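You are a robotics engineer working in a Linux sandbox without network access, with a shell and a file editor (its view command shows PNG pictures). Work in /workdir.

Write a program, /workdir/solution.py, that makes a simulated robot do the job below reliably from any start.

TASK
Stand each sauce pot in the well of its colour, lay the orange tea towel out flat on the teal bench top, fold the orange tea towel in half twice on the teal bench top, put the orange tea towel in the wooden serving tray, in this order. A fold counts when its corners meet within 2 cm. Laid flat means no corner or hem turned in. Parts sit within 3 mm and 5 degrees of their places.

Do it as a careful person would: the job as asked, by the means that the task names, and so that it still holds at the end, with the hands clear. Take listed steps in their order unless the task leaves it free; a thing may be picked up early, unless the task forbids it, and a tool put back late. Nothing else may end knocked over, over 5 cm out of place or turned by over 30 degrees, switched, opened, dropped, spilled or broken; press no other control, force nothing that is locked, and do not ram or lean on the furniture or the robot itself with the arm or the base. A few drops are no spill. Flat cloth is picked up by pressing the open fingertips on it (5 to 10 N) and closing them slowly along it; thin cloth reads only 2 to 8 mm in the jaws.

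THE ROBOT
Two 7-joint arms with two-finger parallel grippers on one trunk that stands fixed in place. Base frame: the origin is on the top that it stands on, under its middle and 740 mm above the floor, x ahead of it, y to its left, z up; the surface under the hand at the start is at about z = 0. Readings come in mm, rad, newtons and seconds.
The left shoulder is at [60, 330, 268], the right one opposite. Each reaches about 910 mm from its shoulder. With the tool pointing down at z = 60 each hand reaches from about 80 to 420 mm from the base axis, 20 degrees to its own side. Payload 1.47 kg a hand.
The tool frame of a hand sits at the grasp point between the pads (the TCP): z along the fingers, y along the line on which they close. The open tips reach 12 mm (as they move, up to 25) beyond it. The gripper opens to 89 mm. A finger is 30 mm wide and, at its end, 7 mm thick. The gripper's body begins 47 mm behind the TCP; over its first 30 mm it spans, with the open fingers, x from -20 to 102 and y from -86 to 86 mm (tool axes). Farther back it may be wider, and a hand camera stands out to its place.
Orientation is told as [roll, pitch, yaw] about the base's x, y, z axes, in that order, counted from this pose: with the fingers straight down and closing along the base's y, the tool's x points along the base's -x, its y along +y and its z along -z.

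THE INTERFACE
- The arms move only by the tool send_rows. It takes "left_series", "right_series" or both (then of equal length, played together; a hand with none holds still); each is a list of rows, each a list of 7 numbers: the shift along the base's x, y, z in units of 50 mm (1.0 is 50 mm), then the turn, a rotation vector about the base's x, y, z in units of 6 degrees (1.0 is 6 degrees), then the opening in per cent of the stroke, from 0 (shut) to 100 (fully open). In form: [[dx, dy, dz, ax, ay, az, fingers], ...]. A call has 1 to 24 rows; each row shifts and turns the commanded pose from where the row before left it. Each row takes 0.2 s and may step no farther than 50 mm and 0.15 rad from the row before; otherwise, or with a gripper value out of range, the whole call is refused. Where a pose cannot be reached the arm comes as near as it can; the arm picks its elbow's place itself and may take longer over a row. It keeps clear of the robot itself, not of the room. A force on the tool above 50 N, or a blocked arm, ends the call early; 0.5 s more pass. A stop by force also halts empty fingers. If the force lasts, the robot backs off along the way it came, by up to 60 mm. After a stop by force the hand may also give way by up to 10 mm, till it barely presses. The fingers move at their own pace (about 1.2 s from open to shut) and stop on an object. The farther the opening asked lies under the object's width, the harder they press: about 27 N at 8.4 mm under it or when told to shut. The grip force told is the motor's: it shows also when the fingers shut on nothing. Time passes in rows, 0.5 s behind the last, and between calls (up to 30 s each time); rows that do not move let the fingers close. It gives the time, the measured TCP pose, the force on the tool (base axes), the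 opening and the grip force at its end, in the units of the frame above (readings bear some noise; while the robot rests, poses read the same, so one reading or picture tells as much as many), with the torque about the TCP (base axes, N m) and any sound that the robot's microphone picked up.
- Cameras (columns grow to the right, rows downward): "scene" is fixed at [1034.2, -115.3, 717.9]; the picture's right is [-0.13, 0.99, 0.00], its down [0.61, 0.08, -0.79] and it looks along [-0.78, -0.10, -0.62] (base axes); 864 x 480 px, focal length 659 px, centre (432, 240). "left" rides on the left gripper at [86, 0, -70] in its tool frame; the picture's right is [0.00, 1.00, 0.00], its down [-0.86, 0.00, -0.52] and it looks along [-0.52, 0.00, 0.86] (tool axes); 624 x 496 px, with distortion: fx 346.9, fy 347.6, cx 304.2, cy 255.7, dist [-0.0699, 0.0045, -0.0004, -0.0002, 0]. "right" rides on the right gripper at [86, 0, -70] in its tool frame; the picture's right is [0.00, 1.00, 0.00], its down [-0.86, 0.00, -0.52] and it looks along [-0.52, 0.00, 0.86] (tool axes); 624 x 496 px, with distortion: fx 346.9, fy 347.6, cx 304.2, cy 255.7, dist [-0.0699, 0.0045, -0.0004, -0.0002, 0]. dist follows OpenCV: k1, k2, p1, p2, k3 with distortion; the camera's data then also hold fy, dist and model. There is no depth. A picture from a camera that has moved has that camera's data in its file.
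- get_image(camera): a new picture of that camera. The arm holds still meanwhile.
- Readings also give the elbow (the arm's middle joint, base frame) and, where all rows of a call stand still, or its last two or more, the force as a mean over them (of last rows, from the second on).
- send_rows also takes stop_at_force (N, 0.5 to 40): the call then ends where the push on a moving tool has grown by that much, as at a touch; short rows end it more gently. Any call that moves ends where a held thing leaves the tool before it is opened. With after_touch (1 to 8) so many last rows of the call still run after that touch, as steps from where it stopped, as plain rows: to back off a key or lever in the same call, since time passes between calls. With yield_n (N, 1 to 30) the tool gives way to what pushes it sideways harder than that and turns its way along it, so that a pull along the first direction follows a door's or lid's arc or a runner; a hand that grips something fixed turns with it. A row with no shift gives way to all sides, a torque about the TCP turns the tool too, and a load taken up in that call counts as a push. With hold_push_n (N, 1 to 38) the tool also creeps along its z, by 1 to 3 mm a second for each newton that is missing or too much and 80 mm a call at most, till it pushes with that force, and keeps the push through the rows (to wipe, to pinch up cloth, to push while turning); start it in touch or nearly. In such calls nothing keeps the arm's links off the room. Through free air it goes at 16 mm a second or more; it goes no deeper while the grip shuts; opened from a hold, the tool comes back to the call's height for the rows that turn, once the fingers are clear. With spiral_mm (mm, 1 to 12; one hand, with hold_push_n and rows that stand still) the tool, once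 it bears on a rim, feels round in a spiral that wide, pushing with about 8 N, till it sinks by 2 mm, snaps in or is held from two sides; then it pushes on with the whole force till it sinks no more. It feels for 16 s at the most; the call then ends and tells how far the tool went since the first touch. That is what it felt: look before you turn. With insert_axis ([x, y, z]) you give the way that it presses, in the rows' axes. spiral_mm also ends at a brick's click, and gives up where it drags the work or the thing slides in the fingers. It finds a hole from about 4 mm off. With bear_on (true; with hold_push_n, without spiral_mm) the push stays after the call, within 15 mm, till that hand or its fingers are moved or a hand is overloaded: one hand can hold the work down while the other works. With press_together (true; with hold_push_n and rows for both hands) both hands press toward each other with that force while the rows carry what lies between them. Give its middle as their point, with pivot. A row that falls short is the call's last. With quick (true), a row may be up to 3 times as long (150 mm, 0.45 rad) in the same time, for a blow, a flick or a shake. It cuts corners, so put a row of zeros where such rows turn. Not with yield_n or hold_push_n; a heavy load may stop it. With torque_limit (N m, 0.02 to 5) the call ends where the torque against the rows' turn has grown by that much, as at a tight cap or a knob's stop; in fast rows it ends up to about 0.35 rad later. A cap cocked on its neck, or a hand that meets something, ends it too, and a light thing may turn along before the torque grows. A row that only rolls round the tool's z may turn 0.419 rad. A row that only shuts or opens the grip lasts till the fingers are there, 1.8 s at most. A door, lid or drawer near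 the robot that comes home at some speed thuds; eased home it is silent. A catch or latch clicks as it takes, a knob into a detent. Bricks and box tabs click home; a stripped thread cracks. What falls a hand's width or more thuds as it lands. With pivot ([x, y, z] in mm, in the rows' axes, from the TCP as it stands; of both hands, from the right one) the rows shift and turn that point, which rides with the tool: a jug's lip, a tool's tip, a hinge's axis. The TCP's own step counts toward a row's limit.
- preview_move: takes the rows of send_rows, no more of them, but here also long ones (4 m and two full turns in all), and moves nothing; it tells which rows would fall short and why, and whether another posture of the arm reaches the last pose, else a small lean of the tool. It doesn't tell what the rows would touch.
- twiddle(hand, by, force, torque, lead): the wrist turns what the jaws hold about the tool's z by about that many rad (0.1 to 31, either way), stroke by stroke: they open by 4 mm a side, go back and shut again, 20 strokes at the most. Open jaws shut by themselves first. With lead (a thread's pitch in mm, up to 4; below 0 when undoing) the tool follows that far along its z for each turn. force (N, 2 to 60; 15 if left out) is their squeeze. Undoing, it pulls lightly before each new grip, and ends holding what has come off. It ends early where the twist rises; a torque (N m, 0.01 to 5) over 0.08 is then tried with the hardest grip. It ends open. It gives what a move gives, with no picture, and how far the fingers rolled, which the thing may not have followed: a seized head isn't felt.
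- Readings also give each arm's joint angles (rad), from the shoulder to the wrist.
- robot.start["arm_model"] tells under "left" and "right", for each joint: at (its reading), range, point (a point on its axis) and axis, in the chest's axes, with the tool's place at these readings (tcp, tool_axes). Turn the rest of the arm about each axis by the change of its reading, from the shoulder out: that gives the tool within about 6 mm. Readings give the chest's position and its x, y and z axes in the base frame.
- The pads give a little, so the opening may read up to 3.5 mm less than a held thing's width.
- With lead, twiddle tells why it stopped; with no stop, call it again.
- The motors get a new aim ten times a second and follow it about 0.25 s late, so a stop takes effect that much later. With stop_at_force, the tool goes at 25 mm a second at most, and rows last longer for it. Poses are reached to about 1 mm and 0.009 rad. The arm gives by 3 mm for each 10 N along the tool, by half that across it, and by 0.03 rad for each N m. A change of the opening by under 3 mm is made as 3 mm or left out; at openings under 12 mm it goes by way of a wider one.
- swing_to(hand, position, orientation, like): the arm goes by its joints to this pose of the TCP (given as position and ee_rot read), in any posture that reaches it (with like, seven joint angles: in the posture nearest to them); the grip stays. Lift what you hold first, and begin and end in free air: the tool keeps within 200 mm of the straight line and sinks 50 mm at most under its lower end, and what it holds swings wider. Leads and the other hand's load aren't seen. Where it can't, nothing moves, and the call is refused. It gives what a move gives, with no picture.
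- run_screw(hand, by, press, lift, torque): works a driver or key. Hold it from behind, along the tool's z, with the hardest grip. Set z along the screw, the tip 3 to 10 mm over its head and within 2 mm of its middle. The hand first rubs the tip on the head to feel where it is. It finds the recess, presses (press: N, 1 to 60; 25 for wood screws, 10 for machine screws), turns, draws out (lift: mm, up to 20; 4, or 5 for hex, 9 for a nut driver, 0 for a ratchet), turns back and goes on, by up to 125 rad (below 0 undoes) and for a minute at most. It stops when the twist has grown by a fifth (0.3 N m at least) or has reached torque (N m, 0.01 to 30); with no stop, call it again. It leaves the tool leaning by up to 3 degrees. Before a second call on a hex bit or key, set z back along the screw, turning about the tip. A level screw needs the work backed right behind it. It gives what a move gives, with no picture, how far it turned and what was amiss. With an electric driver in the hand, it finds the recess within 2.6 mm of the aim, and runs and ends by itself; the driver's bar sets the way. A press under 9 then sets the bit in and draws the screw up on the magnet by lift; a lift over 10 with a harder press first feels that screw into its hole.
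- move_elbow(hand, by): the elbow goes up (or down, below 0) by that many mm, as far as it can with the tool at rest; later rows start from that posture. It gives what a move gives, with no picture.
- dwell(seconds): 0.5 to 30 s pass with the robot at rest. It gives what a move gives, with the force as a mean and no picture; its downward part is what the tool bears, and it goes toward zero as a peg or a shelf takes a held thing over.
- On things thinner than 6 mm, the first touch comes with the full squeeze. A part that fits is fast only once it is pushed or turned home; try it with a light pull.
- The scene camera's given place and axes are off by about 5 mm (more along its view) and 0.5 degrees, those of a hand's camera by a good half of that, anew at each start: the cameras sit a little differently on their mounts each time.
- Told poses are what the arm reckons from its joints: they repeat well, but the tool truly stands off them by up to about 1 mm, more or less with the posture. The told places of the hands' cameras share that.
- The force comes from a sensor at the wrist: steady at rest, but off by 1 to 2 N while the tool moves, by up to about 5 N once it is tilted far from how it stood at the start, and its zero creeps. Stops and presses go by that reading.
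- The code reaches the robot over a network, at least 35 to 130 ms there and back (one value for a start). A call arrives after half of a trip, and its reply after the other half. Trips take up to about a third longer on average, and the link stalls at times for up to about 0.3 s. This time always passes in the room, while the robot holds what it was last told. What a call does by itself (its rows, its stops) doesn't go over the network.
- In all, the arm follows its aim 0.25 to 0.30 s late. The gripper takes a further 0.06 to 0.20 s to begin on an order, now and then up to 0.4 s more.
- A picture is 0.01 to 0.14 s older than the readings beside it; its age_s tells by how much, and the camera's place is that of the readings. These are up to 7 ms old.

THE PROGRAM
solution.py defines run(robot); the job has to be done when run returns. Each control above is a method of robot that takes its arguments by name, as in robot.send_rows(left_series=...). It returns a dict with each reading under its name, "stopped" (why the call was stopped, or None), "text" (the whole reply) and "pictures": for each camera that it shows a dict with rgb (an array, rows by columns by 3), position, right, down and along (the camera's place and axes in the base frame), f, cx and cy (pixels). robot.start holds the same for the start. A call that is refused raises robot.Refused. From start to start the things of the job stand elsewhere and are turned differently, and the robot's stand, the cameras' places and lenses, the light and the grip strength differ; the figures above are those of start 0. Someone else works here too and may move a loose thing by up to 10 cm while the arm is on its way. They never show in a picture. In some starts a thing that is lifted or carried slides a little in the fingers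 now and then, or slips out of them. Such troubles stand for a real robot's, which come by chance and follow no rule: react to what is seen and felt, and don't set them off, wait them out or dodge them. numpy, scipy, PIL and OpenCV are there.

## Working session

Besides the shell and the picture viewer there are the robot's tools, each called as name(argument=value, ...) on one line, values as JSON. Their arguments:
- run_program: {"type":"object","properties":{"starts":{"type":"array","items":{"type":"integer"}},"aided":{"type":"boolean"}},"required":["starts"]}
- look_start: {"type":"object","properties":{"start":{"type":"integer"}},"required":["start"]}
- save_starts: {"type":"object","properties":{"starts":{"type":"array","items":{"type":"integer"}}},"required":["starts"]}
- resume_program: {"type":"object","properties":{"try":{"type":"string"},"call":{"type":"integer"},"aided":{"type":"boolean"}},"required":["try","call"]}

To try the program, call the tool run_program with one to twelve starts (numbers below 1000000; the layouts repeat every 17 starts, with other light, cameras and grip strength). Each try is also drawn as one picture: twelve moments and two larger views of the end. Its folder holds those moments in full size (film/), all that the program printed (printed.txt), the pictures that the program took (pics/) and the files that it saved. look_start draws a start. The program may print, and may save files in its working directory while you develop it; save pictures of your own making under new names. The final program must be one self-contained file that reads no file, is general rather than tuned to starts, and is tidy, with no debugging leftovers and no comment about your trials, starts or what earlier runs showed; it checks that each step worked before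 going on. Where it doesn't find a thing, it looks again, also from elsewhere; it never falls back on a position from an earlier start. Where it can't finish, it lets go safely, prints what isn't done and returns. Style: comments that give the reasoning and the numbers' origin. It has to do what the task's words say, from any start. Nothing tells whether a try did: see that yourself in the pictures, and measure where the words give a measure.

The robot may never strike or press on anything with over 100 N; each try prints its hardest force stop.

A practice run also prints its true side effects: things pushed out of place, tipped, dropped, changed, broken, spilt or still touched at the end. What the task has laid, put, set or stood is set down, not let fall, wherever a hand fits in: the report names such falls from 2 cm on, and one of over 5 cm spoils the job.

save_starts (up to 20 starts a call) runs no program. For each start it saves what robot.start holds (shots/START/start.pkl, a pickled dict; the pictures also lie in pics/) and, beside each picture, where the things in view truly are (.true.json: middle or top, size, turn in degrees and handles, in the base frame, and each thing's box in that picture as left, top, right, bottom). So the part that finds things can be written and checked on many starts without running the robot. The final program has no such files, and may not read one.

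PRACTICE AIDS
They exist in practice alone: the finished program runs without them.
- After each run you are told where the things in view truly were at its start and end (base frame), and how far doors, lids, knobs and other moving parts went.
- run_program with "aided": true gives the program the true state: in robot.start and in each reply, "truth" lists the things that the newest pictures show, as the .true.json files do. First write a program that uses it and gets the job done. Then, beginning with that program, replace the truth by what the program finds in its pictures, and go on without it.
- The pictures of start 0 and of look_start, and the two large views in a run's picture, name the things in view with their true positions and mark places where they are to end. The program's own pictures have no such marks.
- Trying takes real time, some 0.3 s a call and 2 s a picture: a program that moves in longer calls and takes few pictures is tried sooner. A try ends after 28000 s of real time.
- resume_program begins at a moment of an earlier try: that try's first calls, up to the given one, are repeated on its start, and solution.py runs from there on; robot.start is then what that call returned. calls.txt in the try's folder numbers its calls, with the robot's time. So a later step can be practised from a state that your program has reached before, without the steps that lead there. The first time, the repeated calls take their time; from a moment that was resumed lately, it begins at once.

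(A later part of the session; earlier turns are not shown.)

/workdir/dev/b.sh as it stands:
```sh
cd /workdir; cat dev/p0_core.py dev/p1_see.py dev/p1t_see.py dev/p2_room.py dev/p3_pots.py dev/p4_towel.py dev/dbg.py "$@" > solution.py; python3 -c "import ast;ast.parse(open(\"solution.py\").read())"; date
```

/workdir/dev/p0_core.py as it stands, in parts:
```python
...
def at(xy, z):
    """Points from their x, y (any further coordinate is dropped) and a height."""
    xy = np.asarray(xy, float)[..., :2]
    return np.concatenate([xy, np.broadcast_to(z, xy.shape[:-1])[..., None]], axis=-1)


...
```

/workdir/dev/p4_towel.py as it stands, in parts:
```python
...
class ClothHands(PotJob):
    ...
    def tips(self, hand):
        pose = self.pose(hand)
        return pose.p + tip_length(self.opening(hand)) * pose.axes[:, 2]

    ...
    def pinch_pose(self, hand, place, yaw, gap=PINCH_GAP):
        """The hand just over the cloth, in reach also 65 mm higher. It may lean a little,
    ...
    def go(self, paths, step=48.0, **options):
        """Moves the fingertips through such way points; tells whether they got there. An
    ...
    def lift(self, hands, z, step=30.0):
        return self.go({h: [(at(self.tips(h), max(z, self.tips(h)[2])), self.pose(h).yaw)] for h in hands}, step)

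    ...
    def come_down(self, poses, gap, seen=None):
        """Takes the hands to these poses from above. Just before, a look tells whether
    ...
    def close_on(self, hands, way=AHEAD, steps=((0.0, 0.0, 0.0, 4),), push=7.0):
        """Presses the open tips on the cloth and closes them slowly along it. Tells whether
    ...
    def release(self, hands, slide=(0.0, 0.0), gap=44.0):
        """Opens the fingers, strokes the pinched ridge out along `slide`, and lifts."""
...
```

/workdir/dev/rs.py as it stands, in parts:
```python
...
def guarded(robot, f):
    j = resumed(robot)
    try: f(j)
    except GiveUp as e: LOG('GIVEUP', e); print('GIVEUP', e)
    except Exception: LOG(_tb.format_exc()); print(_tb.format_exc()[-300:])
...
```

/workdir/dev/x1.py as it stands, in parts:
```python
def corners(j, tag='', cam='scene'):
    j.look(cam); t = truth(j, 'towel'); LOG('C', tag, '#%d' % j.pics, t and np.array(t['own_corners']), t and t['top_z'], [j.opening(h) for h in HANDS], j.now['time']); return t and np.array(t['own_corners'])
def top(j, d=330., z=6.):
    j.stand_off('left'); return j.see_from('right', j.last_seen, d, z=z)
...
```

```bash
cd /workdir; cat dev/p2_room.py
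```

```text
# ------------------------------------------------- keeping clear of the room

# The fence stands about 205 mm behind the origin. Poses are chosen so that an upright
# elbow stays before the first x; no move is made that takes it past the second.
REAR_PLANNED, REAR_NEVER = -135.0, -180.0


def tip_length(gap):
    """How far the fingertips reach beyond the TCP. The fingers swing on 55 mm links:
    12 mm when open and at most 25, as the interface says."""
    return np.sqrt(55.0 ** 2 - (35.5 - (STROKE - gap) / 2) ** 2) - 30.0


def elbow_rear(x, sideways):
    """The rearmost x of the elbow's housing, which reaches 60 mm round the joint and
    120 mm along its axis; `sideways` is that axis' x."""
    return x - 60.0 - 60.0 * np.abs(sideways)


def hand_points(gap):
    """Points on the outside of the hand, in its tool frame."""
    tip, half = tip_length(gap), gap / 2
    blocks = [((-15, 0, 15), (half, half + 8), (tip, tip - 20)),       # pads
              ((-15, 15), (half + 20,), (tip - 42,)),                  # finger roots
              ((-20, 20), (half + 42,), (-47, -77)),                   # knuckles
              ((70, 86, 102), (0, 20), (-47, -90)),                    # camera
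              ((-38, 38), (0, 55), (-80, -150)),                       # body
              ((-70,), (20,), (-85, -130)),                            # box on its back
              ((-45, 45), (25,), (-200, -260)), ((0,), (50,), (-200, -260))]   # wrist
    points = np.array([p for block in blocks for p in itertools.product(*block)], float)
    return np.r_[points, points * [1, -1, 1]]


class Room(Arms):
    """The arms together with what is known of the bench and the things on it."""

    def __init__(self, robot):
        super().__init__(robot)
        self.bench, self.tray, self.heap = None, None, []
        self.pots = {}                                        # colour: (place, height of its foot)
        self.load = dict.fromkeys(HANDS, np.zeros((0, 3)))    # a held pot, in the tool frame

    def posts(self, without=()):
        """Upright cylinders to keep off, as rows of x, y, radius, bottom, top."""
        posts = [(0, 0, 52, 0, 60), (20, 0, 40, 55, 112), (-70, 0, 40, 55, 112),
                 (-15, 0, 28, 0, 900)]                        # the mast between the arms
        for x, y, _ in self.shoulder.values():
            posts += [(x, y, 64, 0, 14), (x, y, 48, 0, 200), (x, y, 78, 190, 330)]
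        posts += [(*place, POT_RADIUS, 0, foot + POT_HEIGHT)
                  for colour, (place, foot) in self.pots.items() if colour not in without]
        return np.array(posts + ([] if "towel" in without else self.heap), float)

    def room_at(self, points, without=()):
        """The least distance from the points to the posts and the tray."""
        posts, z = self.posts(without), points[:, 2:]
        aside = np.linalg.norm(points[:, None, :2] - posts[:, :2], axis=2) - posts[:, 2]
        room = np.max([aside, z - posts[:, 4], posts[:, 3] - z], axis=0).min()
        for shape, top in ((self.tray.footprint, RIM_Z), (self.tray.box, WALL_Z)) if self.tray else ():
            room = min(room, np.maximum(-depth_in(shape, points), z[:, 0] - top).min())
        return float(room)

    def clearance(self, pose, gap, without=()):
        return self.room_at(pose.p + hand_points(gap) @ pose.axes.T, without)

    def wrist(self, hand, pose):
        """The wrist joint as seen from the shoulder. It lies 247 mm behind the TCP and
        76 mm to the side, in the upright plane of the arm (arm_model)."""
        along = pose.axes[:, 2]
        flange = pose.p - 247.0 * along - self.shoulder[hand]
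        return flange + 76.0 * unit(np.cross(np.cross(UP, flange), along))

    def stretch(self, hand, pose):
        return float(np.linalg.norm(self.wrist(hand, pose)))

    def rear(self, hand, pose):
        """How far back the elbow reaches when it stands over the line from shoulder to
        wrist; the upper arm is 298 mm long and the forearm 351 mm (arm_model)."""
        wrist = self.wrist(hand, pose)
        span, level = np.linalg.norm(wrist), np.linalg.norm(wrist[:2])
        opened = np.arccos(np.clip((298.0 ** 2 + span ** 2 - 351.0 ** 2) / (2 * 298.0 * span), -1, 1))
        out = 298.0 * np.cos(np.arctan2(wrist[2], level) + opened)
        return elbow_rear(self.shoulder[hand][0] + out * wrist[0] / level, wrist[1] / level)

    def in_reach(self, hand, pose):
        """The arm spans 134 to 648 mm. Folded up, or with its wrist over its own foot, it
        pushes its elbow back toward the fence. The robot keeps a wrist 180 mm from the
        other arm's shoulder."""
        wrist = self.wrist(hand, pose)
        return (160 < np.linalg.norm(wrist) < 628 and wrist[:2] @ direction(self.bearing(hand, pose.p)) > 60
                and abs(self.twist(hand, pose)) < 155 and self.rear(hand, pose) > REAR_PLANNED
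                and dist((pose.p - 200 * pose.axes[:, 2])[:2], self.shoulder[other(hand)][:2]) > 190)

    def route(self, hand, start, goal, z=0.0, near=190.0):
        """Way points on an arc round the hand's own shoulder, at the height z or more:
        a straight line might pass too near the arm's foot."""
        ends = [np.array([dist(p.p[:2], self.shoulder[hand][:2]), self.bearing(hand, p.p),
                          self.twist(hand, p), max(p.p[2], z), *p.lean]) for p in (start, goal)]
        legs = max(1 if near < 200 else 2, int(np.ceil(abs(ends[1][1] - ends[0][1]) / 28.0)))
        way = []
        for k in range(legs + 1):
            radius, bearing, twist, height, *lean = ends[0] + (ends[1] - ends[0]) * k / legs
            radius = max(radius, near) if 0 < k < legs else radius
            place = self.shoulder[hand][:2] + radius * direction(bearing)
            way.append(Pose(at(place, height), bearing + 180 + twist, lean))
        return way[0 if start.p[2] < z - 3 else 1:] + ([goal] if goal.p[2] < z else [])

    def along(self, hand, start, way):
        """Poses every 30 mm or 15 degrees along the way points."""
        poses = []
        for a, b in zip([start] + way, way):
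            a, b = self.unwound(hand, a), self.unwound(hand, b)
            count = int(max(dist(a.p, b.p) / 30, abs(a.yaw - b.yaw) / 15)) + 2
            poses += [a.toward(b, s) for s in np.linspace(0, 1, count)[1:]]
        return poses

    def clear_route(self, hand, start, goal, gap, load, without=()):
        """The lowest route on which the hand, and the tool-frame points of its `load`,
        keep 12 mm off everything, or as much as they have at its ends; else None."""
        points = np.r_[hand_points(gap), load]

        def room(pose):
            return self.room_at(pose.p + points @ pose.axes.T, without)

        need = min(12.0, room(start) - 1, room(goal) - 1)
        back = min(REAR_PLANNED, self.rear(hand, start), self.rear(hand, goal)) - 12
        for z, near in itertools.product((0.0, 115.0, 150.0, 190.0, 260.0, 330.0), (190.0, 280.0, 380.0)):
            way = self.route(hand, start, goal, z, near)
            if all(room(p) > need and self.rear(hand, p) > back for p in self.along(hand, start, way)):
                return way
        return None

    def foresee(self, hand, joints, poses):
        """For the arm following the poses from these joints: how far back its elbow
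        reaches at each, and a cost that is under 1.5 where the elbow stays upright, off
        the fence and every joint off its stop."""
        chain = self.chain[hand]
        track = chain.follow(joints, poses)
        points, axes = (np.array(part) for part in zip(*(chain.state(q)[:2] for q in track)))
        rear = elbow_rear(points[:, 3, 0], axes[:, 3, 0])
        elbow, wrist = (points[:, k, :2] - points[0, 0, :2] for k in (3, 5))
        aside = (elbow * left_of(wrist)).sum(axis=1) / np.linalg.norm(wrist, axis=1)
        spare = np.minimum(track - chain.range[:, 0], chain.range[:, 1] - track).min(axis=1)
        cost = ((np.maximum(REAR_PLANNED - rear, 0) / 15) ** 2 + (aside / 100) ** 2
                + (track[:, 2] / 1.2) ** 2 + (np.maximum(0.15 - spare, 0) / 0.06) ** 2)
        return rear, float(cost.max())

    def prepare(self, hand, way):
        """Where the hand is in free air, swivels the elbow to the posture from which the
        arm follows the way best. Returns the cost that is left."""
        here = self.pose(hand)
        poses = self.along(hand, here, way)
        body = here.p + np.r_[hand_points(self.gap[hand]), self.load[hand]] @ here.axes.T
        room = min(self.room_at(body), body[:, 2].min(), 50.0)
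        for _ in range(3):
            cost = self.foresee(hand, self.joints(hand), poses)[1]
            if cost < 1.5 or room < 20:
                break
            options = [(self.foresee(hand, q, poses)[1], q) for q in self.chain[hand].swivels(self.joints(hand), room / 2)]
            least, like = min(options, key=lambda o: o[0], default=(cost, None))
            if least > cost - 0.6 or not self.swing(hand, here, like):
                break
            LOG("   swivel", hand, cost, least, self.off(hand, here))
            cost = least
        return cost

    def move(self, paths, step=48.0, **options):
        for hand, path in paths.items():
            poses = self.along(hand, self.pose(hand), [path] if isinstance(path, Pose) else list(path))
            rear = self.foresee(hand, self.joints(hand), poses)[0]
            if rear.min() < min(REAR_NEVER, rear[0] - 3):
                LOG("   FENCE", hand, rear[0], rear.min(), poses[0].p, poses[-1].p)
                return "the elbow would meet the fence"
        return super().move(paths, step, **options)

    def travel(self, hand, goal, step=48.0, without=()):
        """Takes the hand to the goal if there is a way; tells whether it got there. A way
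        that no one posture serves is taken leg by leg."""
        if self.off(hand, goal) < 2:
            return True
        way = self.clear_route(hand, self.pose(hand), goal, self.gap[hand], self.load[hand], without)
        if way is None:
            return False
        legs = [way] if self.prepare(hand, way) < 2.5 else [[pose] for pose in way]
        for leg in legs:
            if len(legs) > 1:
                self.prepare(hand, leg)
            if not self.reaches({hand: leg}) or self.move({hand: leg}, step):
                return False
        return self.off(hand, goal) < 8

    def rest_pose(self, hand):
        """High up on the hand's own side, out of the other hand's way and view."""
        bearing = 48.0 * np.sign(self.shoulder[hand][1])
        return Pose(at(self.shoulder[hand][:2] + 400 * direction(bearing), 380), bearing + 180)

    def park(self, hand):
        goal = self.rest_pose(hand)
        if self.off(hand, goal) > 15 and not self.travel(hand, goal):
            here = self.pose(hand)
            self.move({hand: here.moved(-80 * here.axes[:, 2])})
            self.swing(hand, goal)

    def viewpoint(self, hand, target, distance, twist, lean=0.0):
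        """A pose whose camera has the target at that distance, 18 degrees off the
        fingers' direction: in the upper part of the picture, clear of the fingers."""
        pose = Pose(np.zeros(3), self.bearing(hand, target) + 180 + twist, (lean, 0))
        sight = np.array([86.0, 0, -70]) + distance * np.array([-0.31, 0, 0.95])
        return pose.to(target - pose.axes @ sight)

    def look_at(self, hand, target, distance, twists=(0, 50, -50, 100, -100), leans=(0, 20, -20, -40)):
        """A picture of the target from the first viewpoint that the hand can take."""
        self.park(other(hand))
        self.gap[hand] = STROKE
        for lean, twist in itertools.product(leans, twists):
            pose = self.viewpoint(hand, target, distance, twist, lean)
            if (self.in_reach(hand, pose) and self.clearance(pose, self.gap[hand]) > 10
                    and self.travel(hand, pose)):
                return self.look(hand)
        return None

    def nearer_hand(self, place):
        return min(HANDS, key=lambda h: dist(place[:2], self.shoulder[h][:2]))


def other(hand):
    return HANDS[1 - HANDS.index(hand)]
```

```bash
cd /workdir; ls dev; ls runs | tr '\n' ' ' | sed 's/_start/:/g'; ls *.md notes* 2>/dev/null
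```

```text
b.sh
base0.py
c1.py
c2.py
c3.py
c4.py
c5.py
dbg.py
e1.py
e2.py
e3.py
e4.py
e5.py
e6.py
e7.py
k1.py
lay.py
lp.py
mk1.sh
mock.py
mont.py
o1.py
p0_core.py
p1_see.py
p1t_see.py
p2_room.py
p3_pots.py
p4_towel.py
pl.py
pv.py
pv2.py
rc.py
rp.py
rs.py
sg.py
sm.py
t1.py
t2.py
t3.py
t4.py
t5.py
t6.py
tl.py
tl.sh
top.py
x1.py
xl.py
xm.py
002:2 003:0 003:16 003:2 003:4 003:5 003:6 004:0 004:1 004:10 004:11 004:13 004:14 004:2 004:3 004:4 004:5 004:8 004:9 005:0 005:11 005:13 005:15 005:2 005:5 006:0 006:11 006:13 006:15 006:2 006:5 007:10 007:3 007:8 008:11 008:3 008:8 009:11 009:2 009:3 009:8 010:8 011:8 012:8 013:8 014:0 014:11 014:12 014:13 014:15 014:2 014:3 014:5 015:13 016:0 016:1 016:11 016:12 016:13 016:15 016:2 016:3 016:4 016:5 016:7 016:9 017:17 017:18 017:19 017:20 017:21 017:22 017:23 017:24 017:25 017:29 017:30 017:31 018:23 019:24 020:24 021:24 022:17 023:17 024:17 025:17 026:17 027:17 028:17 029:17 030:17 031:34 031:35 031:36 031:37 031:38 031:39 031:40 031:41 031:45 031:46 031:47 031:48 032:17 033:11 033:19 033:31 033:34 033:35 033:36 033:37 033:39 033:41 033:45 033:47 033:48 034:35 035:35 036:35 037:35 038:35 039:35 040:35 041:35 042:35 043:35 044:35 
```

```bash
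cd /workdir; for r in 010_start8 011_start8 012_start8 013_start8 022_start17 023_start17 024_start17 025_start17 026_start17 027_start17 028_start17 029_start17 030_start17 032_start17 034_start35; do echo "== $r"; cut -c1-170 runs/$r/log.txt | head -7; done 2>&1 | head -130
```

```text
== 010_start8
(stopped text time left_position left_ee_rot left_contact_force left_torque left_opening left_gripper_force left_joint angles left_elbow right_position right_ee_rot right
 pressed r t=72.6 [440.8,-288.3,26.5] [0.115,0.115] F [-1.1,-0.3,6.9] o 40 g 1
 closed r t=81.3 [440.5,-288.6,26.9] [-0.115,0.172] F [-1.3,-1.5,8.5] o 2.8 g 5
 pressed l t=87.5 [380.9,-37.5,26.0] [-0.115,-0.0] F [-1.3,1.2,7.5] o 40 g 0.4
 closed l t=96.2 [381.0,-37.8,26.7] [-0.115,0.115] F [0.0,0.6,7.0] o 4.7 g 3.3
lift l t=98.0 [379.0,-36.2,82.9] [-0.115,0.115] F [0.1,0.0,-0.1] o 1.9 g 28.3
lift r t=98.0 [439.0,-288.7,83.4] [0.172,0.229] F [-0.4,-0.3,0.2] o 2.8 g 5.4
== 011_start8
 pressed r t=73.5 [448.5,-300.1,26.0] [-0.115,0.286] F [-0.8,-1.1,6.9] o 40 g 0.7
 closed r t=80.8 [449.0,-300.5,27.0] [0.0,0.401] F [-0.2,0.1,5.9] o 2.8 g 7
 pressed l t=86.8 [380.2,-37.3,26.1] [-0.115,-0.0] F [-1.4,1.8,7.7] o 40 g 1.1
 closed l t=94.1 [381.3,-37.9,26.7] [-0.401,-0.115] F [0.4,0.5,7.0] o 2.8 g 6.7
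lift l t=95.2 [379.0,-35.7,82.3] [-0.172,0.115] F [0.0,0.1,-0.3] o 2.8 g 5.8
lift r t=95.2 [446.2,-300.5,83.5] [-0.0,0.172] F [-0.3,0.0,0.1] o 2.8 g 7.1
   STOP stopped in row 5 (right hand): the force on the tool changed by as much as was asked; the 
== 012_start8
   WARN right -96.7 170 358 [301.0,-301.0,56.0] [0.0,0.0]
 closed r t=90.3 [448.5,-300.3,26.8] [-0.0,0.63] F [-0.3,0.2,7.7] o 2.8 g 8
 closed l t=98.6 [382.1,-37.1,26.5] [-0.63,-0.0] F [0.2,0.6,6.8] o 2.8 g 11.3
lift l t=99.8 [379.6,-35.6,82.3] [-0.286,0.115] F [-0.1,0.3,-0.3] o 2.8 g 11.2
lift r t=99.8 [446.0,-300.5,83.3] [0.115,0.115] F [-0.7,-0.2,0.3] o 2.5 g 7.2
   STOP stopped in row 6 (right hand): the force on the tool changed by as much as was asked; the 
stretch l t=104.5 [449.2,19.7,340.2] [0.229,0.115] F [-0.2,-1.6,-0.3] o 2.8 g 11.1
== 013_start8
TEST -310 24 16 498
 closed r t=132.8 [483.9,-309.8,26.1] [-0.229,0.516] F [-0.6,-0.5,5.8] o 0 g 19.5
   STOP stopped in row 1 (right hand): the held thing left the tool; the commanded pose is now the
 lifted r t=133.8 [482.3,-310.2,57.6] [-0.115,0.172] F [0.3,-0.5,0.0] o 0 g 19.7
TEST -50 40 14 502
 closed r t=149.1 [489.3,-49.1,26.4] [-0.401,0.286] F [-1.2,0.5,7.0] o 2.8 g 4.9
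 lifted r t=150.1 [488.4,-50.8,57.8] [-0.401,0.286] F [-0.1,0.0,0.4] o 2.8 g 5
== 022_start17
area 1 [392,-407] 52 43
C  #1 [[441,-211,4],[445,-596,14],[445,-606,1],[438,-211,1]] (39.8 88.9)
pin left [429,-235] -90 40 7 0 0 -> [431,-236,3] 3.1 718
C  #2 [[429,-213,40],[447,-586,14],[446,-596,1],[429,-223,36]] (3.1 88.9)
pin right [429,-578] -90 40 7 -10 0 -> [429,-578,2] 2.7 740
C  #3 [[477,-220,2],[426,-587,39],[433,-587,27],[467,-219,1]] (40.6 2.7)
pin left [421,-350] -90 60 12 0 0 -> [422,-361,8] 3.5 761
== 023_start17
area 1 [392,-407] 52 43
pin right [376,-589] 0.58 40 7 0 20 -> [377,-570,2] 6.2 715
C up #1 [[441,-212,4],[432,-556,100],[419,-562,77],[438,-211,1]] (39.8 6.2)
   UNREACHABLE ((right ([376,-488,116] [375,-435,130] [375,-378,130] [374,-324,116] [374,-280,88])))
C over #2 [[441,-212,4],[432,-556,100],[419,-562,77],[438,-211,1]] (39.8 6.2)
   UNREACHABLE ((right ([373,-252,51] [373,-242,9])))
C down #3 [[441,-212,4],[432,-556,100],[418,-562,77],[438,-211,1]] (39.8 6.2)
== 024_start17
area 1 [392,-407] 52 43
pin right [376,-589] 181 40 7 0 -20 -> [376,-571,2] 6.6 714
C up #1 [[441,-211,4],[433,-556,99],[420,-562,76],[438,-211,1]] (39.8 6.6)
C over #2 [[440,-212,4],[432,-306,103],[419,-312,80],[438,-211,1]] (39.8 6.6)
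C down #3 [[442,-204,2],[436,-260,29],[433,-264,8],[440,-202,1]] (39.8 6.6)
C open #4 [[442,-203,3],[439,-263,33],[434,-265,8],[440,-202,1]] (39.8 32)
  pic #5 right t 729 (0.245 ([373,-268] 90.8 [186,152]) [7.3,10.3,8.3,7.3] 0.984) {30 [[440,-180,4],[441,-236,30],[438,-241,8],[439,-179,1]] 0.24}
== 025_start17
area 1 [392,-407] 52 43
pin right [376,-589] 181 40 7 0 -20 -> [377,-571,2] 6.2 712
  pic #1 right t 722 (0.25 ([377,-308] 91 [199,142]) [5.1,6.2,4.2,5.8] 1) {22 [[441,-212,4],[444,-212,5],[437,-216,21],[439,-211,1]] 0.26}
C end #2 [[441,-212,4],[444,-212,5],[437,-216,21],[439,-211,1]] (39.8 88.5)
crease [378,-408] [0.02,-1.0]
pin right [378,-390] -179 50 7 0 -25 -> [381,-364,4] 3.5 729
C hang #3 [[399,-227,30],[392,-225,44],[410,-202,57],[391,-243,27]] (39.8 3.5)
== 026_start17
area 1 [392,-407] 52 43
pin right [372,-587] 180 40 7 0 -20 -> [374,-568,2] 6.6 713
C pre #1 [[439,-214,5],[436,-277,32],[436,-279,9],[437,-214,1]] (39.8 6.2)
C open #2 [[440,-214,4],[440,-221,24],[437,-254,37],[438,-213,1]] (39.8 43.7)
  pic #3 right t 723 (0.25 ([379,-310] 91.7 [198,142]) [5.3,6.7,5.8,4.8] 1) {22 [[440,-214,4],[444,-213,3],[440,-217,21],[438,-213,1]] 0.27}
pin right [376,-229] 182 50 7 0 25 -> [380,-252,3] 7 730
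C hang #4 [[442,-370,206],[453,-385,221],[440,-418,221],[438,-367,204]] (39.8 7)
== 027_start17
area 1 [392,-407] 52 43
  pic #1 right t 707 (0.525 ([377,-405] 91.2 [400,148]) [11.1,9.7,2.7,3.8] 1) {14 [[441,-211,4],[445,-596,14],[445,-606,1],[438,-211,1]] 0.52}
RES start #1 [[441,-211,4],[445,-596,14],[445,-606,1],[438,-211,1]] [3,385,10,395] 0.52 14 [400,148] [11.1,9.7,2.7,3.8] 707
pin right [416,-559] 91.2 40 7 0 0 -> [419,-561,3] 2.3 720
pin left [410,-250] 91.2 40 7 0 0 -> [413,-252,3] 2.3 729
  span 314 1 (2.3 2.3) 734
  scene 15 {318 [[407,-196,289],[413,-577,302],[383,-589,76],[373,-208,74]] 0.08}
== 028_start17
area 1 [392,-407] 52 43
close #1
[[441,-211,4],[445,-596,14],[445,-606,1],[438,-211,1]] 708
C pressed #2 [[441,-211,4],[450,-604,1],[445,-606,1],[438,-211,1]] (39.8 5.5)
close #3
[[441,-211,4],[448,-601,10],[445,-606,1],[438,-211,1]] 722
C pressed #4 [[441,-212,4],[452,-605,1],[448,-607,0],[439,-211,1]] (39.8 5.1)
== 029_start17
area 1 [392,-407] 52 43
pin right [374,-588] 180 40 7 0 -20 -> [375,-570,2] 6.6 714
C pre #1 [[440,-212,5],[438,-279,30],[435,-280,8],[438,-212,1]] (39.8 6.6)
C open #2 [[441,-212,5],[441,-229,31],[438,-251,37],[438,-211,1]] (39.8 43.7)
  pic #3 right t 726 (0.252 ([378,-308] 91.1 [198,141]) [5.1,6.4,3.8,4.9] 1) {22 [[441,-211,4],[445,-213,4],[440,-217,20],[438,-211,1]] 0.26}
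pin right [325,-309] -88.9 50 7 4 25 -> [353,-308,3] 10.5 734
C hang #4 [[414,-262,11],[415,-214,57],[435,-205,69],[391,-287,4]] (39.8 3.5)
== 030_start17
area 1 [392,-407] 52 43
pin right [374,-588] 180 40 7 0 -20 -> [376,-569,2] 6.6 712
C pre #1 [[442,-216,5],[434,-281,33],[435,-283,9],[441,-216,1]] (39.8 6.6)
C open #2 [[444,-216,5],[440,-225,25],[438,-249,37],[441,-215,1]] (39.8 44.1)
  pic #3 right t 723 (0.247 ([379,-311] 90.9 [195,143]) [5.7,6.6,5.3,5.9] 1) {23 [[444,-215,4],[445,-215,5],[440,-220,20],[441,-214,1]] 0.26}
feel [375,-300] 3 [376,-300,4] [-0.1,-0.9,3.9]
feel [375,-300] 7 [376,-300,4] [-1.1,-1.2,7.3]
== 032_start17
area 1 [377,-392] 47.5 37
  pic #1 right t 707 (0.5 ([378,-406] 91.6 [399,149]) [393,140] [396,145] [4.28,2.49,2.9,3.24] 1) {14 [[441,-211,4],[445,-596,14],[445,-606,1],[438,-211,1]] 0.52}
  pinch ((right [385,-574,2] 181 7)) 714
C pre #2 [[442,-218,5],[430,-270,30],[427,-279,8],[440,-218,1]] 32 (39.8 7) 719
  pic #3 right t 723 (0.247 ([376,-310] 91 [202,144]) [197,139] [201,142] [3.9,9.4,0.9,3.1] 1) {19 [[443,-218,4],[434,-211,1],[434,-213,15],[441,-217,1]] 0.26}
  pic #4 right t 734 (0.249 ([376,-303] 91.3 [204,144]) [198,138] [202,143] [5.6,7.9,2.4,1.7] 1) {18 [[443,-211,3],[436,-203,1],[434,-203,10],[441,-210,1]] 0.26}
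CARRY 56 4 {}
== 034_start35
area 1 [365,-248] 19.6 0.109
  pic #1 right t 513 (0.502 ([354,-248] 90.5 [402,150]) [396,141] [401,143] [1.19,2.83,1.79,4.59] 1) {15 [[414,-46,1],[415,-441,1],[419,-447,2],[418,-56,1]] 0.5}
EP right [355,-447] {40 1.5 7 6 1}
  F air [355,-432,9] [-0.17,-1.6] [0.4,-0.2,-0.3] [0.01,0.06,0.0] 39.7
  F down [356,-432,1] [-0.4,-1.78] [-0.7,0.1,7.9] [0.24,0.14,0.04] 40.5
C down #2 [[414,-46,1],[415,-441,1],[419,-446,2],[418,-56,1]] 15 (39.7 40.5) 519
  F shut [358,-414,2] [-0.7,-9.9] [0.7,-1.8,6.1] [0.03,0.0,0.0] 3.2
```

```bash
cd /workdir; cat dev/xl.py | cut -c1-200 | head -60; cat dev/rc.py dev/rp.py
```

```text
def corners(j, tag='', cam='scene'):
    j.look(cam); t = truth(j, 'towel'); LOG('C', tag, '#%d' % j.pics, t and np.array(t['own_corners']), t and t['top_z'], [j.opening(h) for h in HANDS], j.now['time']); return t and np.array(t['own_co
def top(j, d=300., z=8.):
    return j.see_from('right', j.last_seen, d, z=z)
def axis(seen, out):
    mid, yaw, size = seen.box
    ax = max(direction([yaw, yaw + 90, yaw + 180, yaw + 270]), key=lambda d: d @ out)
    return mid + ax * ((seen.points - mid) @ ax).max(), ax
def epinch(j, hand, edge, out, gap, h, yaw, n=8, push=7., beside=6., cap=10.):
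    dip = lambda g: min(cap, np.degrees(np.arcsin(min(1, h / (g + 7)))))
    spot = edge - (gap / 2 - beside) * out
    pose = dipped(j.pinch_pose(hand, spot, yaw, gap), at(spot, 8), gap, out, dip(gap))
    j.come_down({hand: pose}, gap)
    return j.close_on([hand], out, [(-gap / 2 / n, g, dip(g), 1) for g in np.linspace(gap, 0, n + 1)[1:]], 0., push)
def fold2(j, hand, seen, out, gap=40., h=1.5, back=54., lean=0., n=5):
    edge, out = axis(seen, out); far, way = axis(seen, -out)
    yaw = 180 + wrap(2 * (heading(out) + 90)) / 2
    epinch(j, hand, edge, out, gap, h, yaw, n)
    p = j.tips(hand)[:2]; q = far - back * way; R = dist(p, q) / 2; m = (p + q) / 2
    j.go({hand: [(at(m - R * np.cos(a) * way, 16 + 0.75 * R * np.sin(a)), yaw) for a in np.radians(np.arange(20., 181., 20.))]}, 25.)
    if lean: j.move({hand: dipped(j.pose(hand), at(q, 12), 0., way, lean)}, 20.)
    corners(j, 'pre', hand); j.release([hand], gap=44.)
    j.last_seen = far - 100 * way
    return way
def stroke(j, hand, seen, way, start=92., gap=86., dip=-1., push=6.):
    end, way = axis(seen, way); spot = end - start * way
    yaw = 180 + wrap(2 * (heading(way) + 90)) / 2
    j.come_down({hand: dipped(j.pinch_pose(hand, spot, yaw, 0.), at(spot, 12), 0., way, dip)}, 0.)
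    j.rub([hand], push, way, (gap / 2, gap, dip, 10))
    j.lift([hand], 85., 40.)
def lifted(j, hand, p, out, hang=True, land=3.):
    yaw = j.pose(hand).yaw
    j.go({hand: [(at(p - 45 * out, 90), yaw)]}, 25.); corners(j, 'peel', hand)
    if hang:
        j.go({hand: [(at(p - 130 * out, 215), yaw), (at(p - 130 * out, 250), yaw)]}, 25.); corners(j, 'hang', hand)
        j.go({hand: [(at(p - 151 * out, 168), yaw), (at(p - 164 * out, 154), yaw)]}, 14.)
    j.go({hand: [(at(p - land * out, 16), yaw)]}, 14.)
def carry(j, hand, seen, out, gap=56., h=4., hang=True, **k):
    edge, out = axis(seen, out)
    LOG('CARRY', gap, h, k)
    epinch(j, hand, edge, out, gap, h, 180 + wrap(2 * (heading(out) + 90)) / 2, **k)
    lifted(j, hand, j.tips(hand)[:2], out, hang)
    j.release([hand], gap=gap)
"""rc.py run cols idx... : crops round the fingers"""
import sys,glob; sys.path.insert(0,'/workdir/dev')
from o1 import *
F=sorted(glob.glob('/workdir/runs/%s/pics/*.png'%sys.argv[1]),key=lambda f:int(f.split('/')[-1].split('_')[0]))
F=[f for f in F if '/000_' not in f]
off=len(F)-max(int(x) for x in __import__('re').findall(r'#(\d+)',open('/workdir/runs/%s/log.txt'%sys.argv[1]).read()))
ims=[]
for i in map(int,sys.argv[3:]):
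    im=cv2.imread(F[i-1+off]); im=cv2.resize(im[60:496,70:540],None,fx=.8,fy=.8,interpolation=cv2.INTER_AREA); cv2.putText(im,'#%d'%i,(4,14),0,.5,(0,255,255),1); ims.append(im)
mont('/workdir/v/a.png',ims,int(sys.argv[2]))
import sys,glob; sys.path.insert(0,'/workdir/dev')
from o1 import *
F=sorted(glob.glob('/workdir/runs/%s/pics/*.png'%sys.argv[1]),key=lambda f:int(f.split('/')[-1].split('_')[0]))
F=[f for f in F if '/000_' not in f]
I=[int(a) for a in sys.argv[4:]] or range(1,len(F)+1)
ims=[]
for i in I:
    im=cv2.resize(cv2.imread(F[i-1]),None,fx=float(sys.argv[3]),fy=float(sys.argv[3]),interpolation=cv2.INTER_AREA); cv2.putText(im,'#%d'%i,(4,14),0,.5,(0,255,255),1); ims.append(im)
mont('/workdir/v/a.png',ims,int(sys.argv[2]))
```

```bash
cd /workdir; cat dev/xm.py > dev/x1.py; cat >> dev/x1.py <<'F'
def ipinch(j, hand, spot, gap, push, n=8):
    pose = j.pinch_pose(hand, np.array(spot), 90., gap)
    j.come_down({hand: pose}, gap)
    j.close_on([hand], steps=[(0., 0., 0., n)], push=push)
def exp(j):
    hand = 'right'
    ipinch(j, hand, (312., -247.), 50., 25.); corners(j, 'shut', hand)
    j.lift([hand], 45.); corners(j, '45', hand); corners(j, '45')
    j.lift([hand], 130.); corners(j, '130', hand); corners(j, '130')
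    j.lift([hand], 260.); corners(j, '260')
def run(robot): guarded(robot, exp)
F
python3 dev/rs.py dev/x1.py 033_start35:510
```

```text
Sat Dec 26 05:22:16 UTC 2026
033_start35 ['320', '510.1', 's', 'get_image']
```

resume_program(try="033_start35", call=320, aided=true)

```text
start 35: the program ran to its end; ended at 532 s after 15 calls; force stops 1, the hardest at 50 N; side effects: orange towel is still touched; picture: runs/045_start35/film.png
truly, at the start (base frame, mm): wooden serving tray middle [299.0, 352.0, 16.0], turned -164.0 degrees; chilli sauce pot middle [142.0, -191.0, 30.0], turned -109.0 degrees; garlic sauce pot middle [49.0, 97.0, 30.0], turned -7.0 degrees; mint sauce pot middle [134.0, 53.0, 30.0], turned 180.0 degrees; mango sauce pot middle [367.0, 42.0, 30.0], turned 150.0 degrees; orange tea towel middle [406.0, -228.0, 25.0], its own corners [[474.0, -292.0, 16.0], [384.0, -271.0, 1.0], [428.0, -193.0, 27.0], [475.0, -288.0, 44.0]], 19% lying open; teal bench top top [200.0, 100.0, 0.0], turned 90.0 degrees; serving tray top [290.0, 381.0, 6.0], turned -164.0 degrees
truly, at the end (base frame, mm): wooden serving tray middle [299.0, 351.0, 16.0], turned -164.0 degrees; chilli sauce pot middle [403.0, 251.0, 36.0], turned 38.0 degrees; garlic sauce pot middle [358.0, 238.0, 36.0], turned -22.0 degrees; mint sauce pot middle [311.0, 224.0, 36.0], turned -129.0 degrees; mango sauce pot middle [264.0, 211.0, 36.0], turned -161.0 degrees; orange tea towel middle [318.0, -251.0, 183.0], its own corners [[330.0, -202.0, 64.0], [357.0, -313.0, 95.0], [360.0, -338.0, 98.0], [339.0, -214.0, 83.0]], 14% lying open; teal bench top top [200.0, 100.0, 0.0], turned 90.0 degrees
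```

```bash
cd /workdir; cat runs/045_start35/log.txt | cut -c1-200; python3 dev/rp.py 045_start35 3 0.6
```

```text
area 1 [365,-248] 19.6 0.109
   swivel right 1.78 0.1 0.475
   STOP 5 stopped in row 10 (right hand): the force on the tool passed its limit at 50 N (the readings are from after th
  pinch ((right [314,-246,1] 90.1 19.7)) 525
C shut #1 [[411,-57,1],[410,-430,1],[414,-435,2],[413,-67,1]] 38 (39.7 7.6) 526
C 45 #2 [[405,-65,1],[405,-425,1],[408,-430,2],[407,-75,1]] 61 (39.7 7.6) 528
C 45 #3 [[405,-65,1],[405,-425,1],[408,-430,2],[407,-75,1]] 61 (39.7 7.6) 528
C 130 #4 [[376,-132,1],[370,-364,1],[373,-380,1],[378,-141,2]] 146 (39.7 7.6) 529
C 130 #5 [[376,-132,1],[370,-364,1],[373,-380,1],[378,-141,2]] 146 (39.7 7.6) 529
C 260 #6 [[328,-202,64],[356,-314,95],[360,-338,98],[338,-215,83]] 276 (39.7 7.3) 532
```

View /workdir/v/a.png

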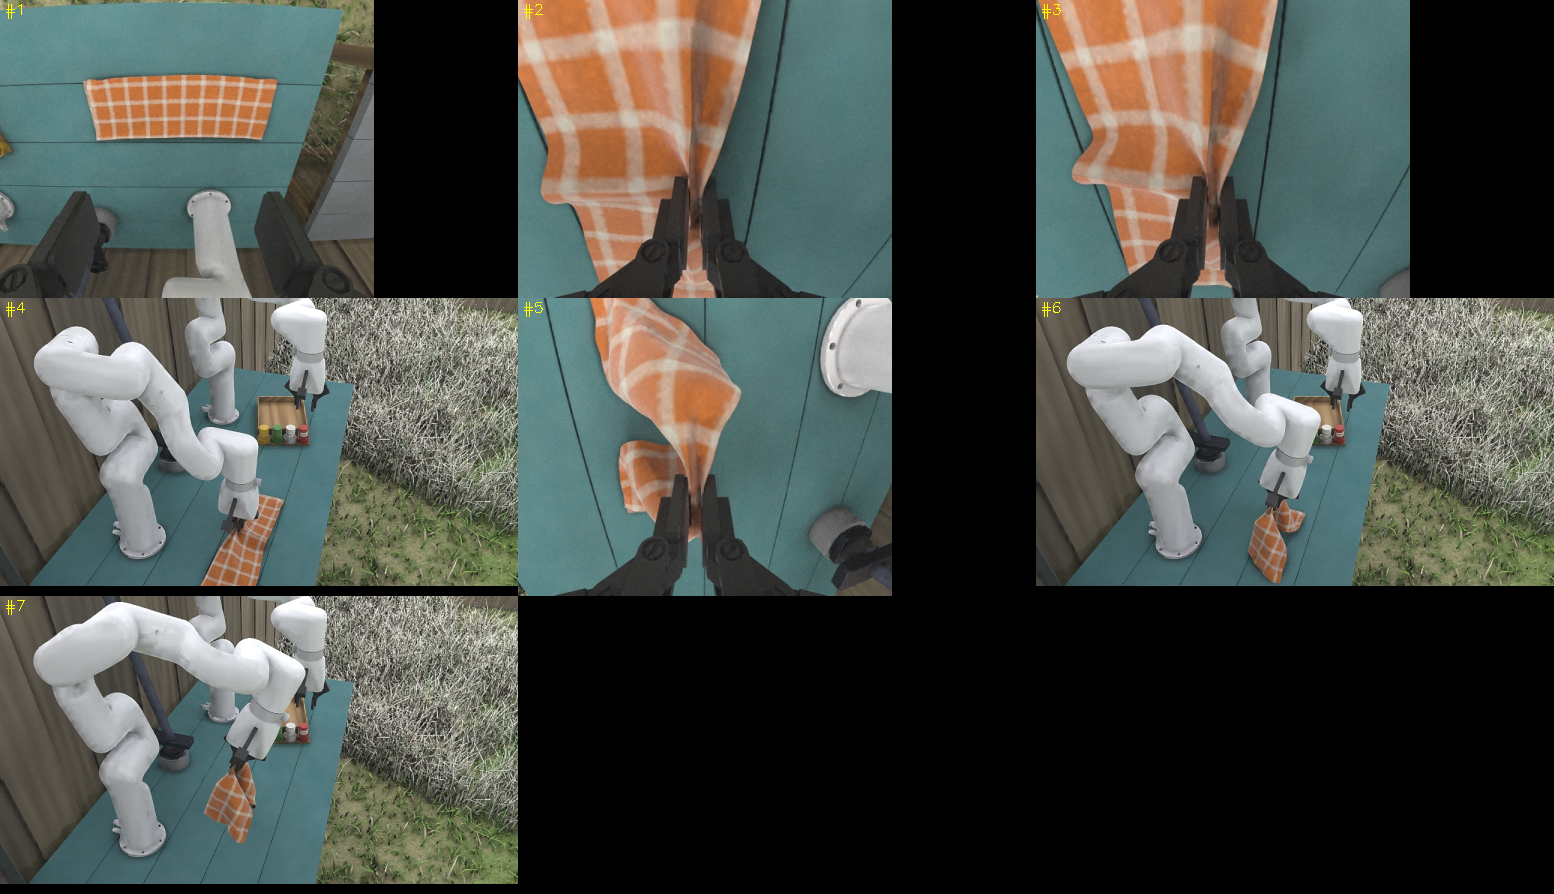

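```bash
cd /workdir; cat dev/xm.py > dev/x1.py; cat >> dev/x1.py <<'F'
def ipinch(j, hand, spot, gap, push, n=8):
    pose = j.pinch_pose(hand, np.array(spot), 90., gap)
    j.come_down({hand: pose}, gap)
    j.close_on([hand], steps=[(0., 0., 0., n)], push=push)
def exp(j):
    hand = 'right'
    ipinch(j, hand, (352., -247.), 50., 20., 16); corners(j, 'shut', hand)
    j.lift([hand], 45.); corners(j, '45', hand)
    j.lift([hand], 130.); corners(j, '130', hand); corners(j, '130')
    j.lift([hand], 230.); corners(j, '230')
    p = j.tips(hand); j.go({hand: [(at(p + (0, -10, 0), 185), 90.), (at(p + (0, -200, 0), 12), 90.)]}, 16.); corners(j, 'laid', hand)
    j.release([hand]); j.last_seen = p[:2] + (0, -100); top(j)
def run(robot): guarded(robot, exp)
F
python3 dev/rs.py dev/x1.py 033_start35:510
```

```text
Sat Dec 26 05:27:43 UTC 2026
033_start35 ['320', '510.1', 's', 'get_image']
```

resume_program(try="033_start35", call=320, aided=true)

```text
start 35: the program ran to its end; ended at 546 s after 20 calls; force stops 0; side effects: none; picture: runs/046_start35/film.png
truly, at the start (base frame, mm): wooden serving tray middle [299.0, 352.0, 16.0], turned -164.0 degrees; chilli sauce pot middle [142.0, -191.0, 30.0], turned -109.0 degrees; garlic sauce pot middle [49.0, 97.0, 30.0], turned -7.0 degrees; mint sauce pot middle [134.0, 53.0, 30.0], turned 180.0 degrees; mango sauce pot middle [367.0, 42.0, 30.0], turned 150.0 degrees; orange tea towel middle [406.0, -228.0, 25.0], its own corners [[474.0, -292.0, 16.0], [384.0, -271.0, 1.0], [428.0, -193.0, 27.0], [475.0, -288.0, 44.0]], 19% lying open; teal bench top top [200.0, 100.0, 0.0], turned 90.0 degrees; serving tray top [290.0, 381.0, 6.0], turned -164.0 degrees
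truly, at the end (base frame, mm): wooden serving tray middle [299.0, 351.0, 16.0], turned -164.0 degrees; chilli sauce pot middle [403.0, 251.0, 36.0], turned 38.0 degrees; garlic sauce pot middle [358.0, 238.0, 36.0], turned -22.0 degrees; mint sauce pot middle [311.0, 224.0, 36.0], turned -129.0 degrees; mango sauce pot middle [264.0, 211.0, 36.0], turned -161.0 degrees; orange tea towel middle [346.0, -376.0, 14.0], its own corners [[356.0, -264.0, 4.0], [351.0, -321.0, 2.0], [420.0, -320.0, 1.0], [371.0, -295.0, 1.0]], 25% lying open; teal bench top top [200.0, 100.0, 0.0], turned 90.0 degrees; serving tray top [290.0, 381.0, 6.0], turned -164.0 degrees
```

```bash
cd /workdir; cat runs/046_start35/log.txt | cut -c1-200; python3 dev/rp.py 046_start35 4 0.5 2 3 4 5 6 7 8
```

```text
area 1 [365,-248] 19.6 0.109
  pinch ((right [359,-245,2] 90.1 2.7)) 529
   OFF 5 right [352,-246,34] [359,-245,42] 90.1 [0.17,-0.69]
C shut #1 [[417,-71,1],[415,-432,1],[419,-435,2],[419,-81,1]] 39 (39.7 2.4) 529
C 45 #2 [[412,-84,1],[416,-424,1],[420,-427,2],[415,-94,1]] 69 (39.7 2.4) 531
C 130 #3 [[399,-155,1],[415,-351,1],[442,-332,1],[403,-171,3]] 152 (39.7 2.4) 532
C 130 #4 [[399,-155,1],[415,-351,1],[442,-332,1],[403,-172,3]] 152 (39.7 2.4) 532
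C 230 #5 [[383,-169,81],[351,-246,10],[420,-229,75],[394,-188,97]] 247 (39.7 2.4) 534
C laid #6 [[355,-264,3],[351,-321,2],[422,-321,3],[371,-294,1]] 46 (39.7 2.4) 540
  pic #7 right t 545 (0.241 ([359,-377] 97.8 [212,183]) [45.4,89.9] [206,179] [8.8,50.1,7.2,51.8] 0.973) {51 [[356,-264,4],[351,-321,2],[420,-320,1],[371,-295,1]] 0.25}
```

View /workdir/v/a.png

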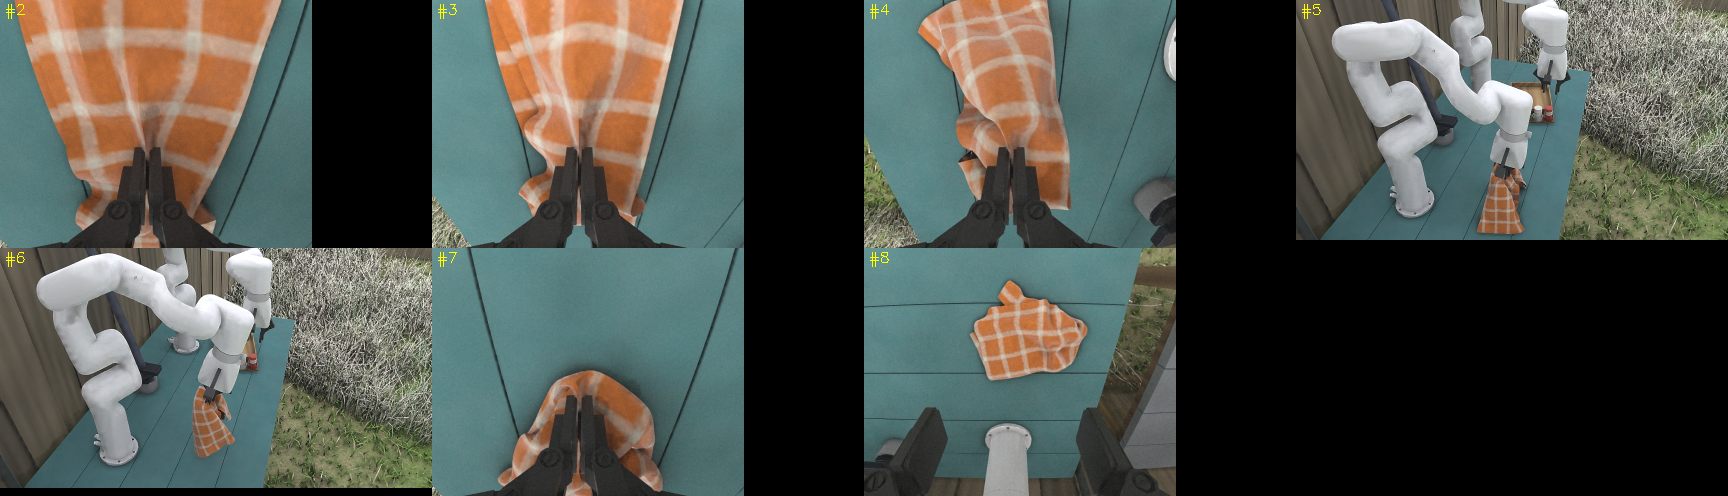

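```bash
cd /workdir; for r in runs/033_*; do echo $r; grep -B1 -E "^STATE [012]" $r/log.txt | grep pic | cut -c1-260; done
```

```text
runs/033_start11
runs/033_start19
runs/033_start31
  pic #86 right t 927 (0.974 ([384,-342] 90.2 [399,283]) [390,276] [395,280] [2.77,3.46,3.23,1.07] 1) {14 [[520,-143,1],[523,-532,1],[251,-534,10],[252,-153,14]] 0.98}
runs/033_start34
runs/033_start35
  pic #46 right t 478 (0.979 ([415,-145] 89.6 [408,283]) [397,270] [400,281] [4.4,5.1,3.0,6.3] 0.757) {12 [[280,57,1],[281,-335,6],[542,-345,1],[552,40,0]] 0.97}
  pic #48 right t 510 (0.502 ([353,-247] 90.3 [402,149]) [395,141] [402,143] [2.09,3.19,1.78,3.48] 1) {15 [[414,-46,1],[415,-441,1],[419,-447,2],[418,-56,1]] 0.5}
  pic #50 right t 523 (0.484 ([356,-252] 90.7 [402,146]) [384,134] [400,141] [1.02,2.4,0.78,2.08] 1) {22 [[416,-51,1],[411,-444,7],[414,-449,7],[419,-61,1]] 0.49}
  pic #52 right t 536 (0.48 ([356,-250] 90.3 [397,146]) [380,132] [394,144] [0.7,3.6,1.6,9.7] 1) {18 [[417,-53,1],[409,-436,1],[418,-444,10],[420,-63,1]] 0.49}
  pic #55 right t 561 (0.25 ([355,-152] 90.1 [206,144]) [199,137] [206,142] [6.4,4.8,6.8,1.9] 1) {31 [[418,-49,1],[419,-75,18],[418,-55,8],[422,-56,1]] 0.27}
runs/033_start36
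runs/033_start37
  pic #56 right t 528 (0.973 ([367,-394] 95.6 [402,280]) [395,270] [399,278] [6.2,1.1,1.1,1.6] 1) {17 [[217,-214,9],[254,-605,6],[521,-569,13],[482,-185,1]] 0.98}
  pic #58 right t 562 (0.503 ([344,-352] 90 [402,147]) [396,141] [400,144] [4.65,2.99,2.75,2.48] 1) {18 [[407,-155,1],[409,-551,1],[409,-545,14],[408,-155,6]] 0.53}
runs/033_start39
runs/033_start41
  pic #63 right t 650 (0.971 ([358,-380] 89.1 [400,283]) [389,277] [395,280] [3.22,1.18,2.42,0.47] 1) {10 [[218,-576,7],[228,-183,4],[502,-185,4],[489,-571,10]] 0.99}
  pic #65 right t 684 (0.499 ([351,-367] 89.5 [399,150]) [390,140] [399,144] [4.09,2.57,1.84,4.79] 1) {13 [[412,-572,1],[416,-174,1],[418,-170,5],[415,-563,12]] 0.51}
  pic #68 right t 709 (0.242 ([350,-230] 90.1 [204,148]) [188,137] [202,144] [5.3,6.4,1.3,0.2] 0.964) {27 [[401,-141,27],[418,-151,1],[420,-146,3],[417,-136,1]] 0.26}
  pic #71 right t 736 (0.239 ([350,-235] 90.5 [203,147]) [187,135] [199,144] [6.3,0.3,3.0,2.1] 0.97) {32 [[401,-148,32],[409,-150,1],[410,-145,3],[406,-137,3]] 0.26}
  pic #74 right t 761 (0.239 ([354,-239] 93.4 [203,146]) [193,132] [199,145] [6.5,1.1,3.6,0.9] 1) {31 [[396,-150,31],[405,-154,1],[403,-147,6],[410,-144,7]] 0.25}
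  pic #77 right t 787 (0.236 ([359,-249] 93.2 [202,147]) [191,133] [198,144] [6.2,2.8,2.1,0.7] 0.982) {39 [[398,-165,39],[408,-162,1],[401,-157,11],[414,-157,6]] 0.25}
  pic #80 right t 812 (0.241 ([359,-249] 95.5 [201,146]) [194,134] [198,144] [5.5,4.5,2.5,1.5] 1) {33 [[401,-163,33],[408,-158,1],[405,-156,10],[413,-150,10]] 0.26}
  pic #83 right t 838 (0.24 ([361,-260] 97.6 [201,147]) [195,132] [197,143] [4.23,2.85,2.64,1.62] 1) {40 [[401,-174,40],[408,-188,1],[406,-169,12],[411,-157,8]] 0.25}
  pic #86 right t 862 (0.239 ([364,-270] 97.6 [199,147]) [193,133] [198,143] [5.3,2.6,3.7,0.6] 1) {22 [[410,-166,20],[408,-197,1],[406,-178,9],[413,-168,4]] 0.25}
runs/033_start45
  pic #57 right t 673 (0.983 ([406,-204] 86.6 [400,290]) [392,275] [398,286] [2.5,1.1,3.9,5.5] 0.876) {14 [[549,-15,6],[522,-403,3],[252,-391,1],[282,-7,14]] 1}
  pic #59 right t 703 (0.498 ([349,-201] 94.5 [404,146]) [398,137] [403,143] [4.6,8.2,3.2,1.4] 1) {14 [[388,3,10],[430,-388,3],[427,-397,4],[401,-4,1]] 0.52}
  pic #62 right t 728 (0.255 ([339,-95] 94 [205,148]) [200,140] [203,145] [3.0,10.1,1.0,3.5] 1) {25 [[391,6,3],[399,1,8],[388,8,12],[403,-2,1]] 0.27}
  pic #65 right t 763 (0.246 ([339,-101] 91.7 [202,148]) [197,135] [200,146] [5.5,4.4,1.2,2.3] 1) {25 [[394,-3,1],[404,-8,6],[395,0,7],[408,-16,1]] 0.25}
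  pic #68 right t 797 (0.243 ([340,-111] 89.1 [200,147]) [195,134] [199,146] [5.2,1.9,0.2,2.9] 1) {30 [[398,-15,2],[411,-19,5],[404,-14,13],[409,-20,1]] 0.25}
  pic #71 right t 831 (0.242 ([343,-119] 87.6 [201,147]) [195,134] [198,145] [3.96,1.19,2.19,4.33] 1) {32 [[407,-29,4],[415,-30,8],[410,-26,20],[409,-30,1]] 0.26}
  pic #74 right t 866 (0.242 ([340,-123] 84.1 [198,147]) [195,134] [198,145] [5.6,0.7,1.1,3.2] 1) {25 [[411,-35,4],[418,-39,7],[414,-33,7],[410,-36,1]] 0.25}
  pic #77 right t 899 (0.244 ([339,-127] 83.6 [199,146]) [196,138] [198,145] [3.79,0.51,4.26,3.58] 1) {25 [[410,-38,2],[417,-41,5],[415,-38,6],[410,-40,1]] 0.25}
  pic #80 right t 933 (0.239 ([340,-133] 82.7 [197,146]) [192,135] [196,145] [3.7,3.0,5.8,2.4] 1) {30 [[405,-42,2],[415,-46,4],[414,-45,7],[408,-46,1]] 0.25}
runs/033_start47
runs/033_start48
  pic #65 right t 566 (0.985 ([375,-378] 84.9 [403,283]) [393,277] [400,280] [5.3,6.5,3.1,5.6] 1) {10 [[492,-586,3],[532,-203,3],[260,-169,2],[226,-565,4]] 0.99}
  pic #67 right t 600 (0.511 ([349,-371] 90 [405,150]) [396,141] [403,144] [7.0,4.9,2.9,1.9] 1) {14 [[417,-567,7],[417,-177,5],[414,-170,1],[413,-568,1]] 0.51}
  pic #69 right t 612 (0.478 ([350,-371] 90.4 [397,143]) [384,130] [394,142] [1.0,4.5,5.1,6.2] 1) {29 [[400,-555,20],[417,-180,5],[414,-172,1],[412,-563,4]] 0.49}
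  pic #71 right t 625 (0.469 ([349,-368] 90 [391,144]) [376,128] [389,141] [6.7,4.7,6.1,9.2] 1) {27 [[390,-553,17],[417,-180,5],[414,-172,1],[408,-563,8]] 0.49}
```

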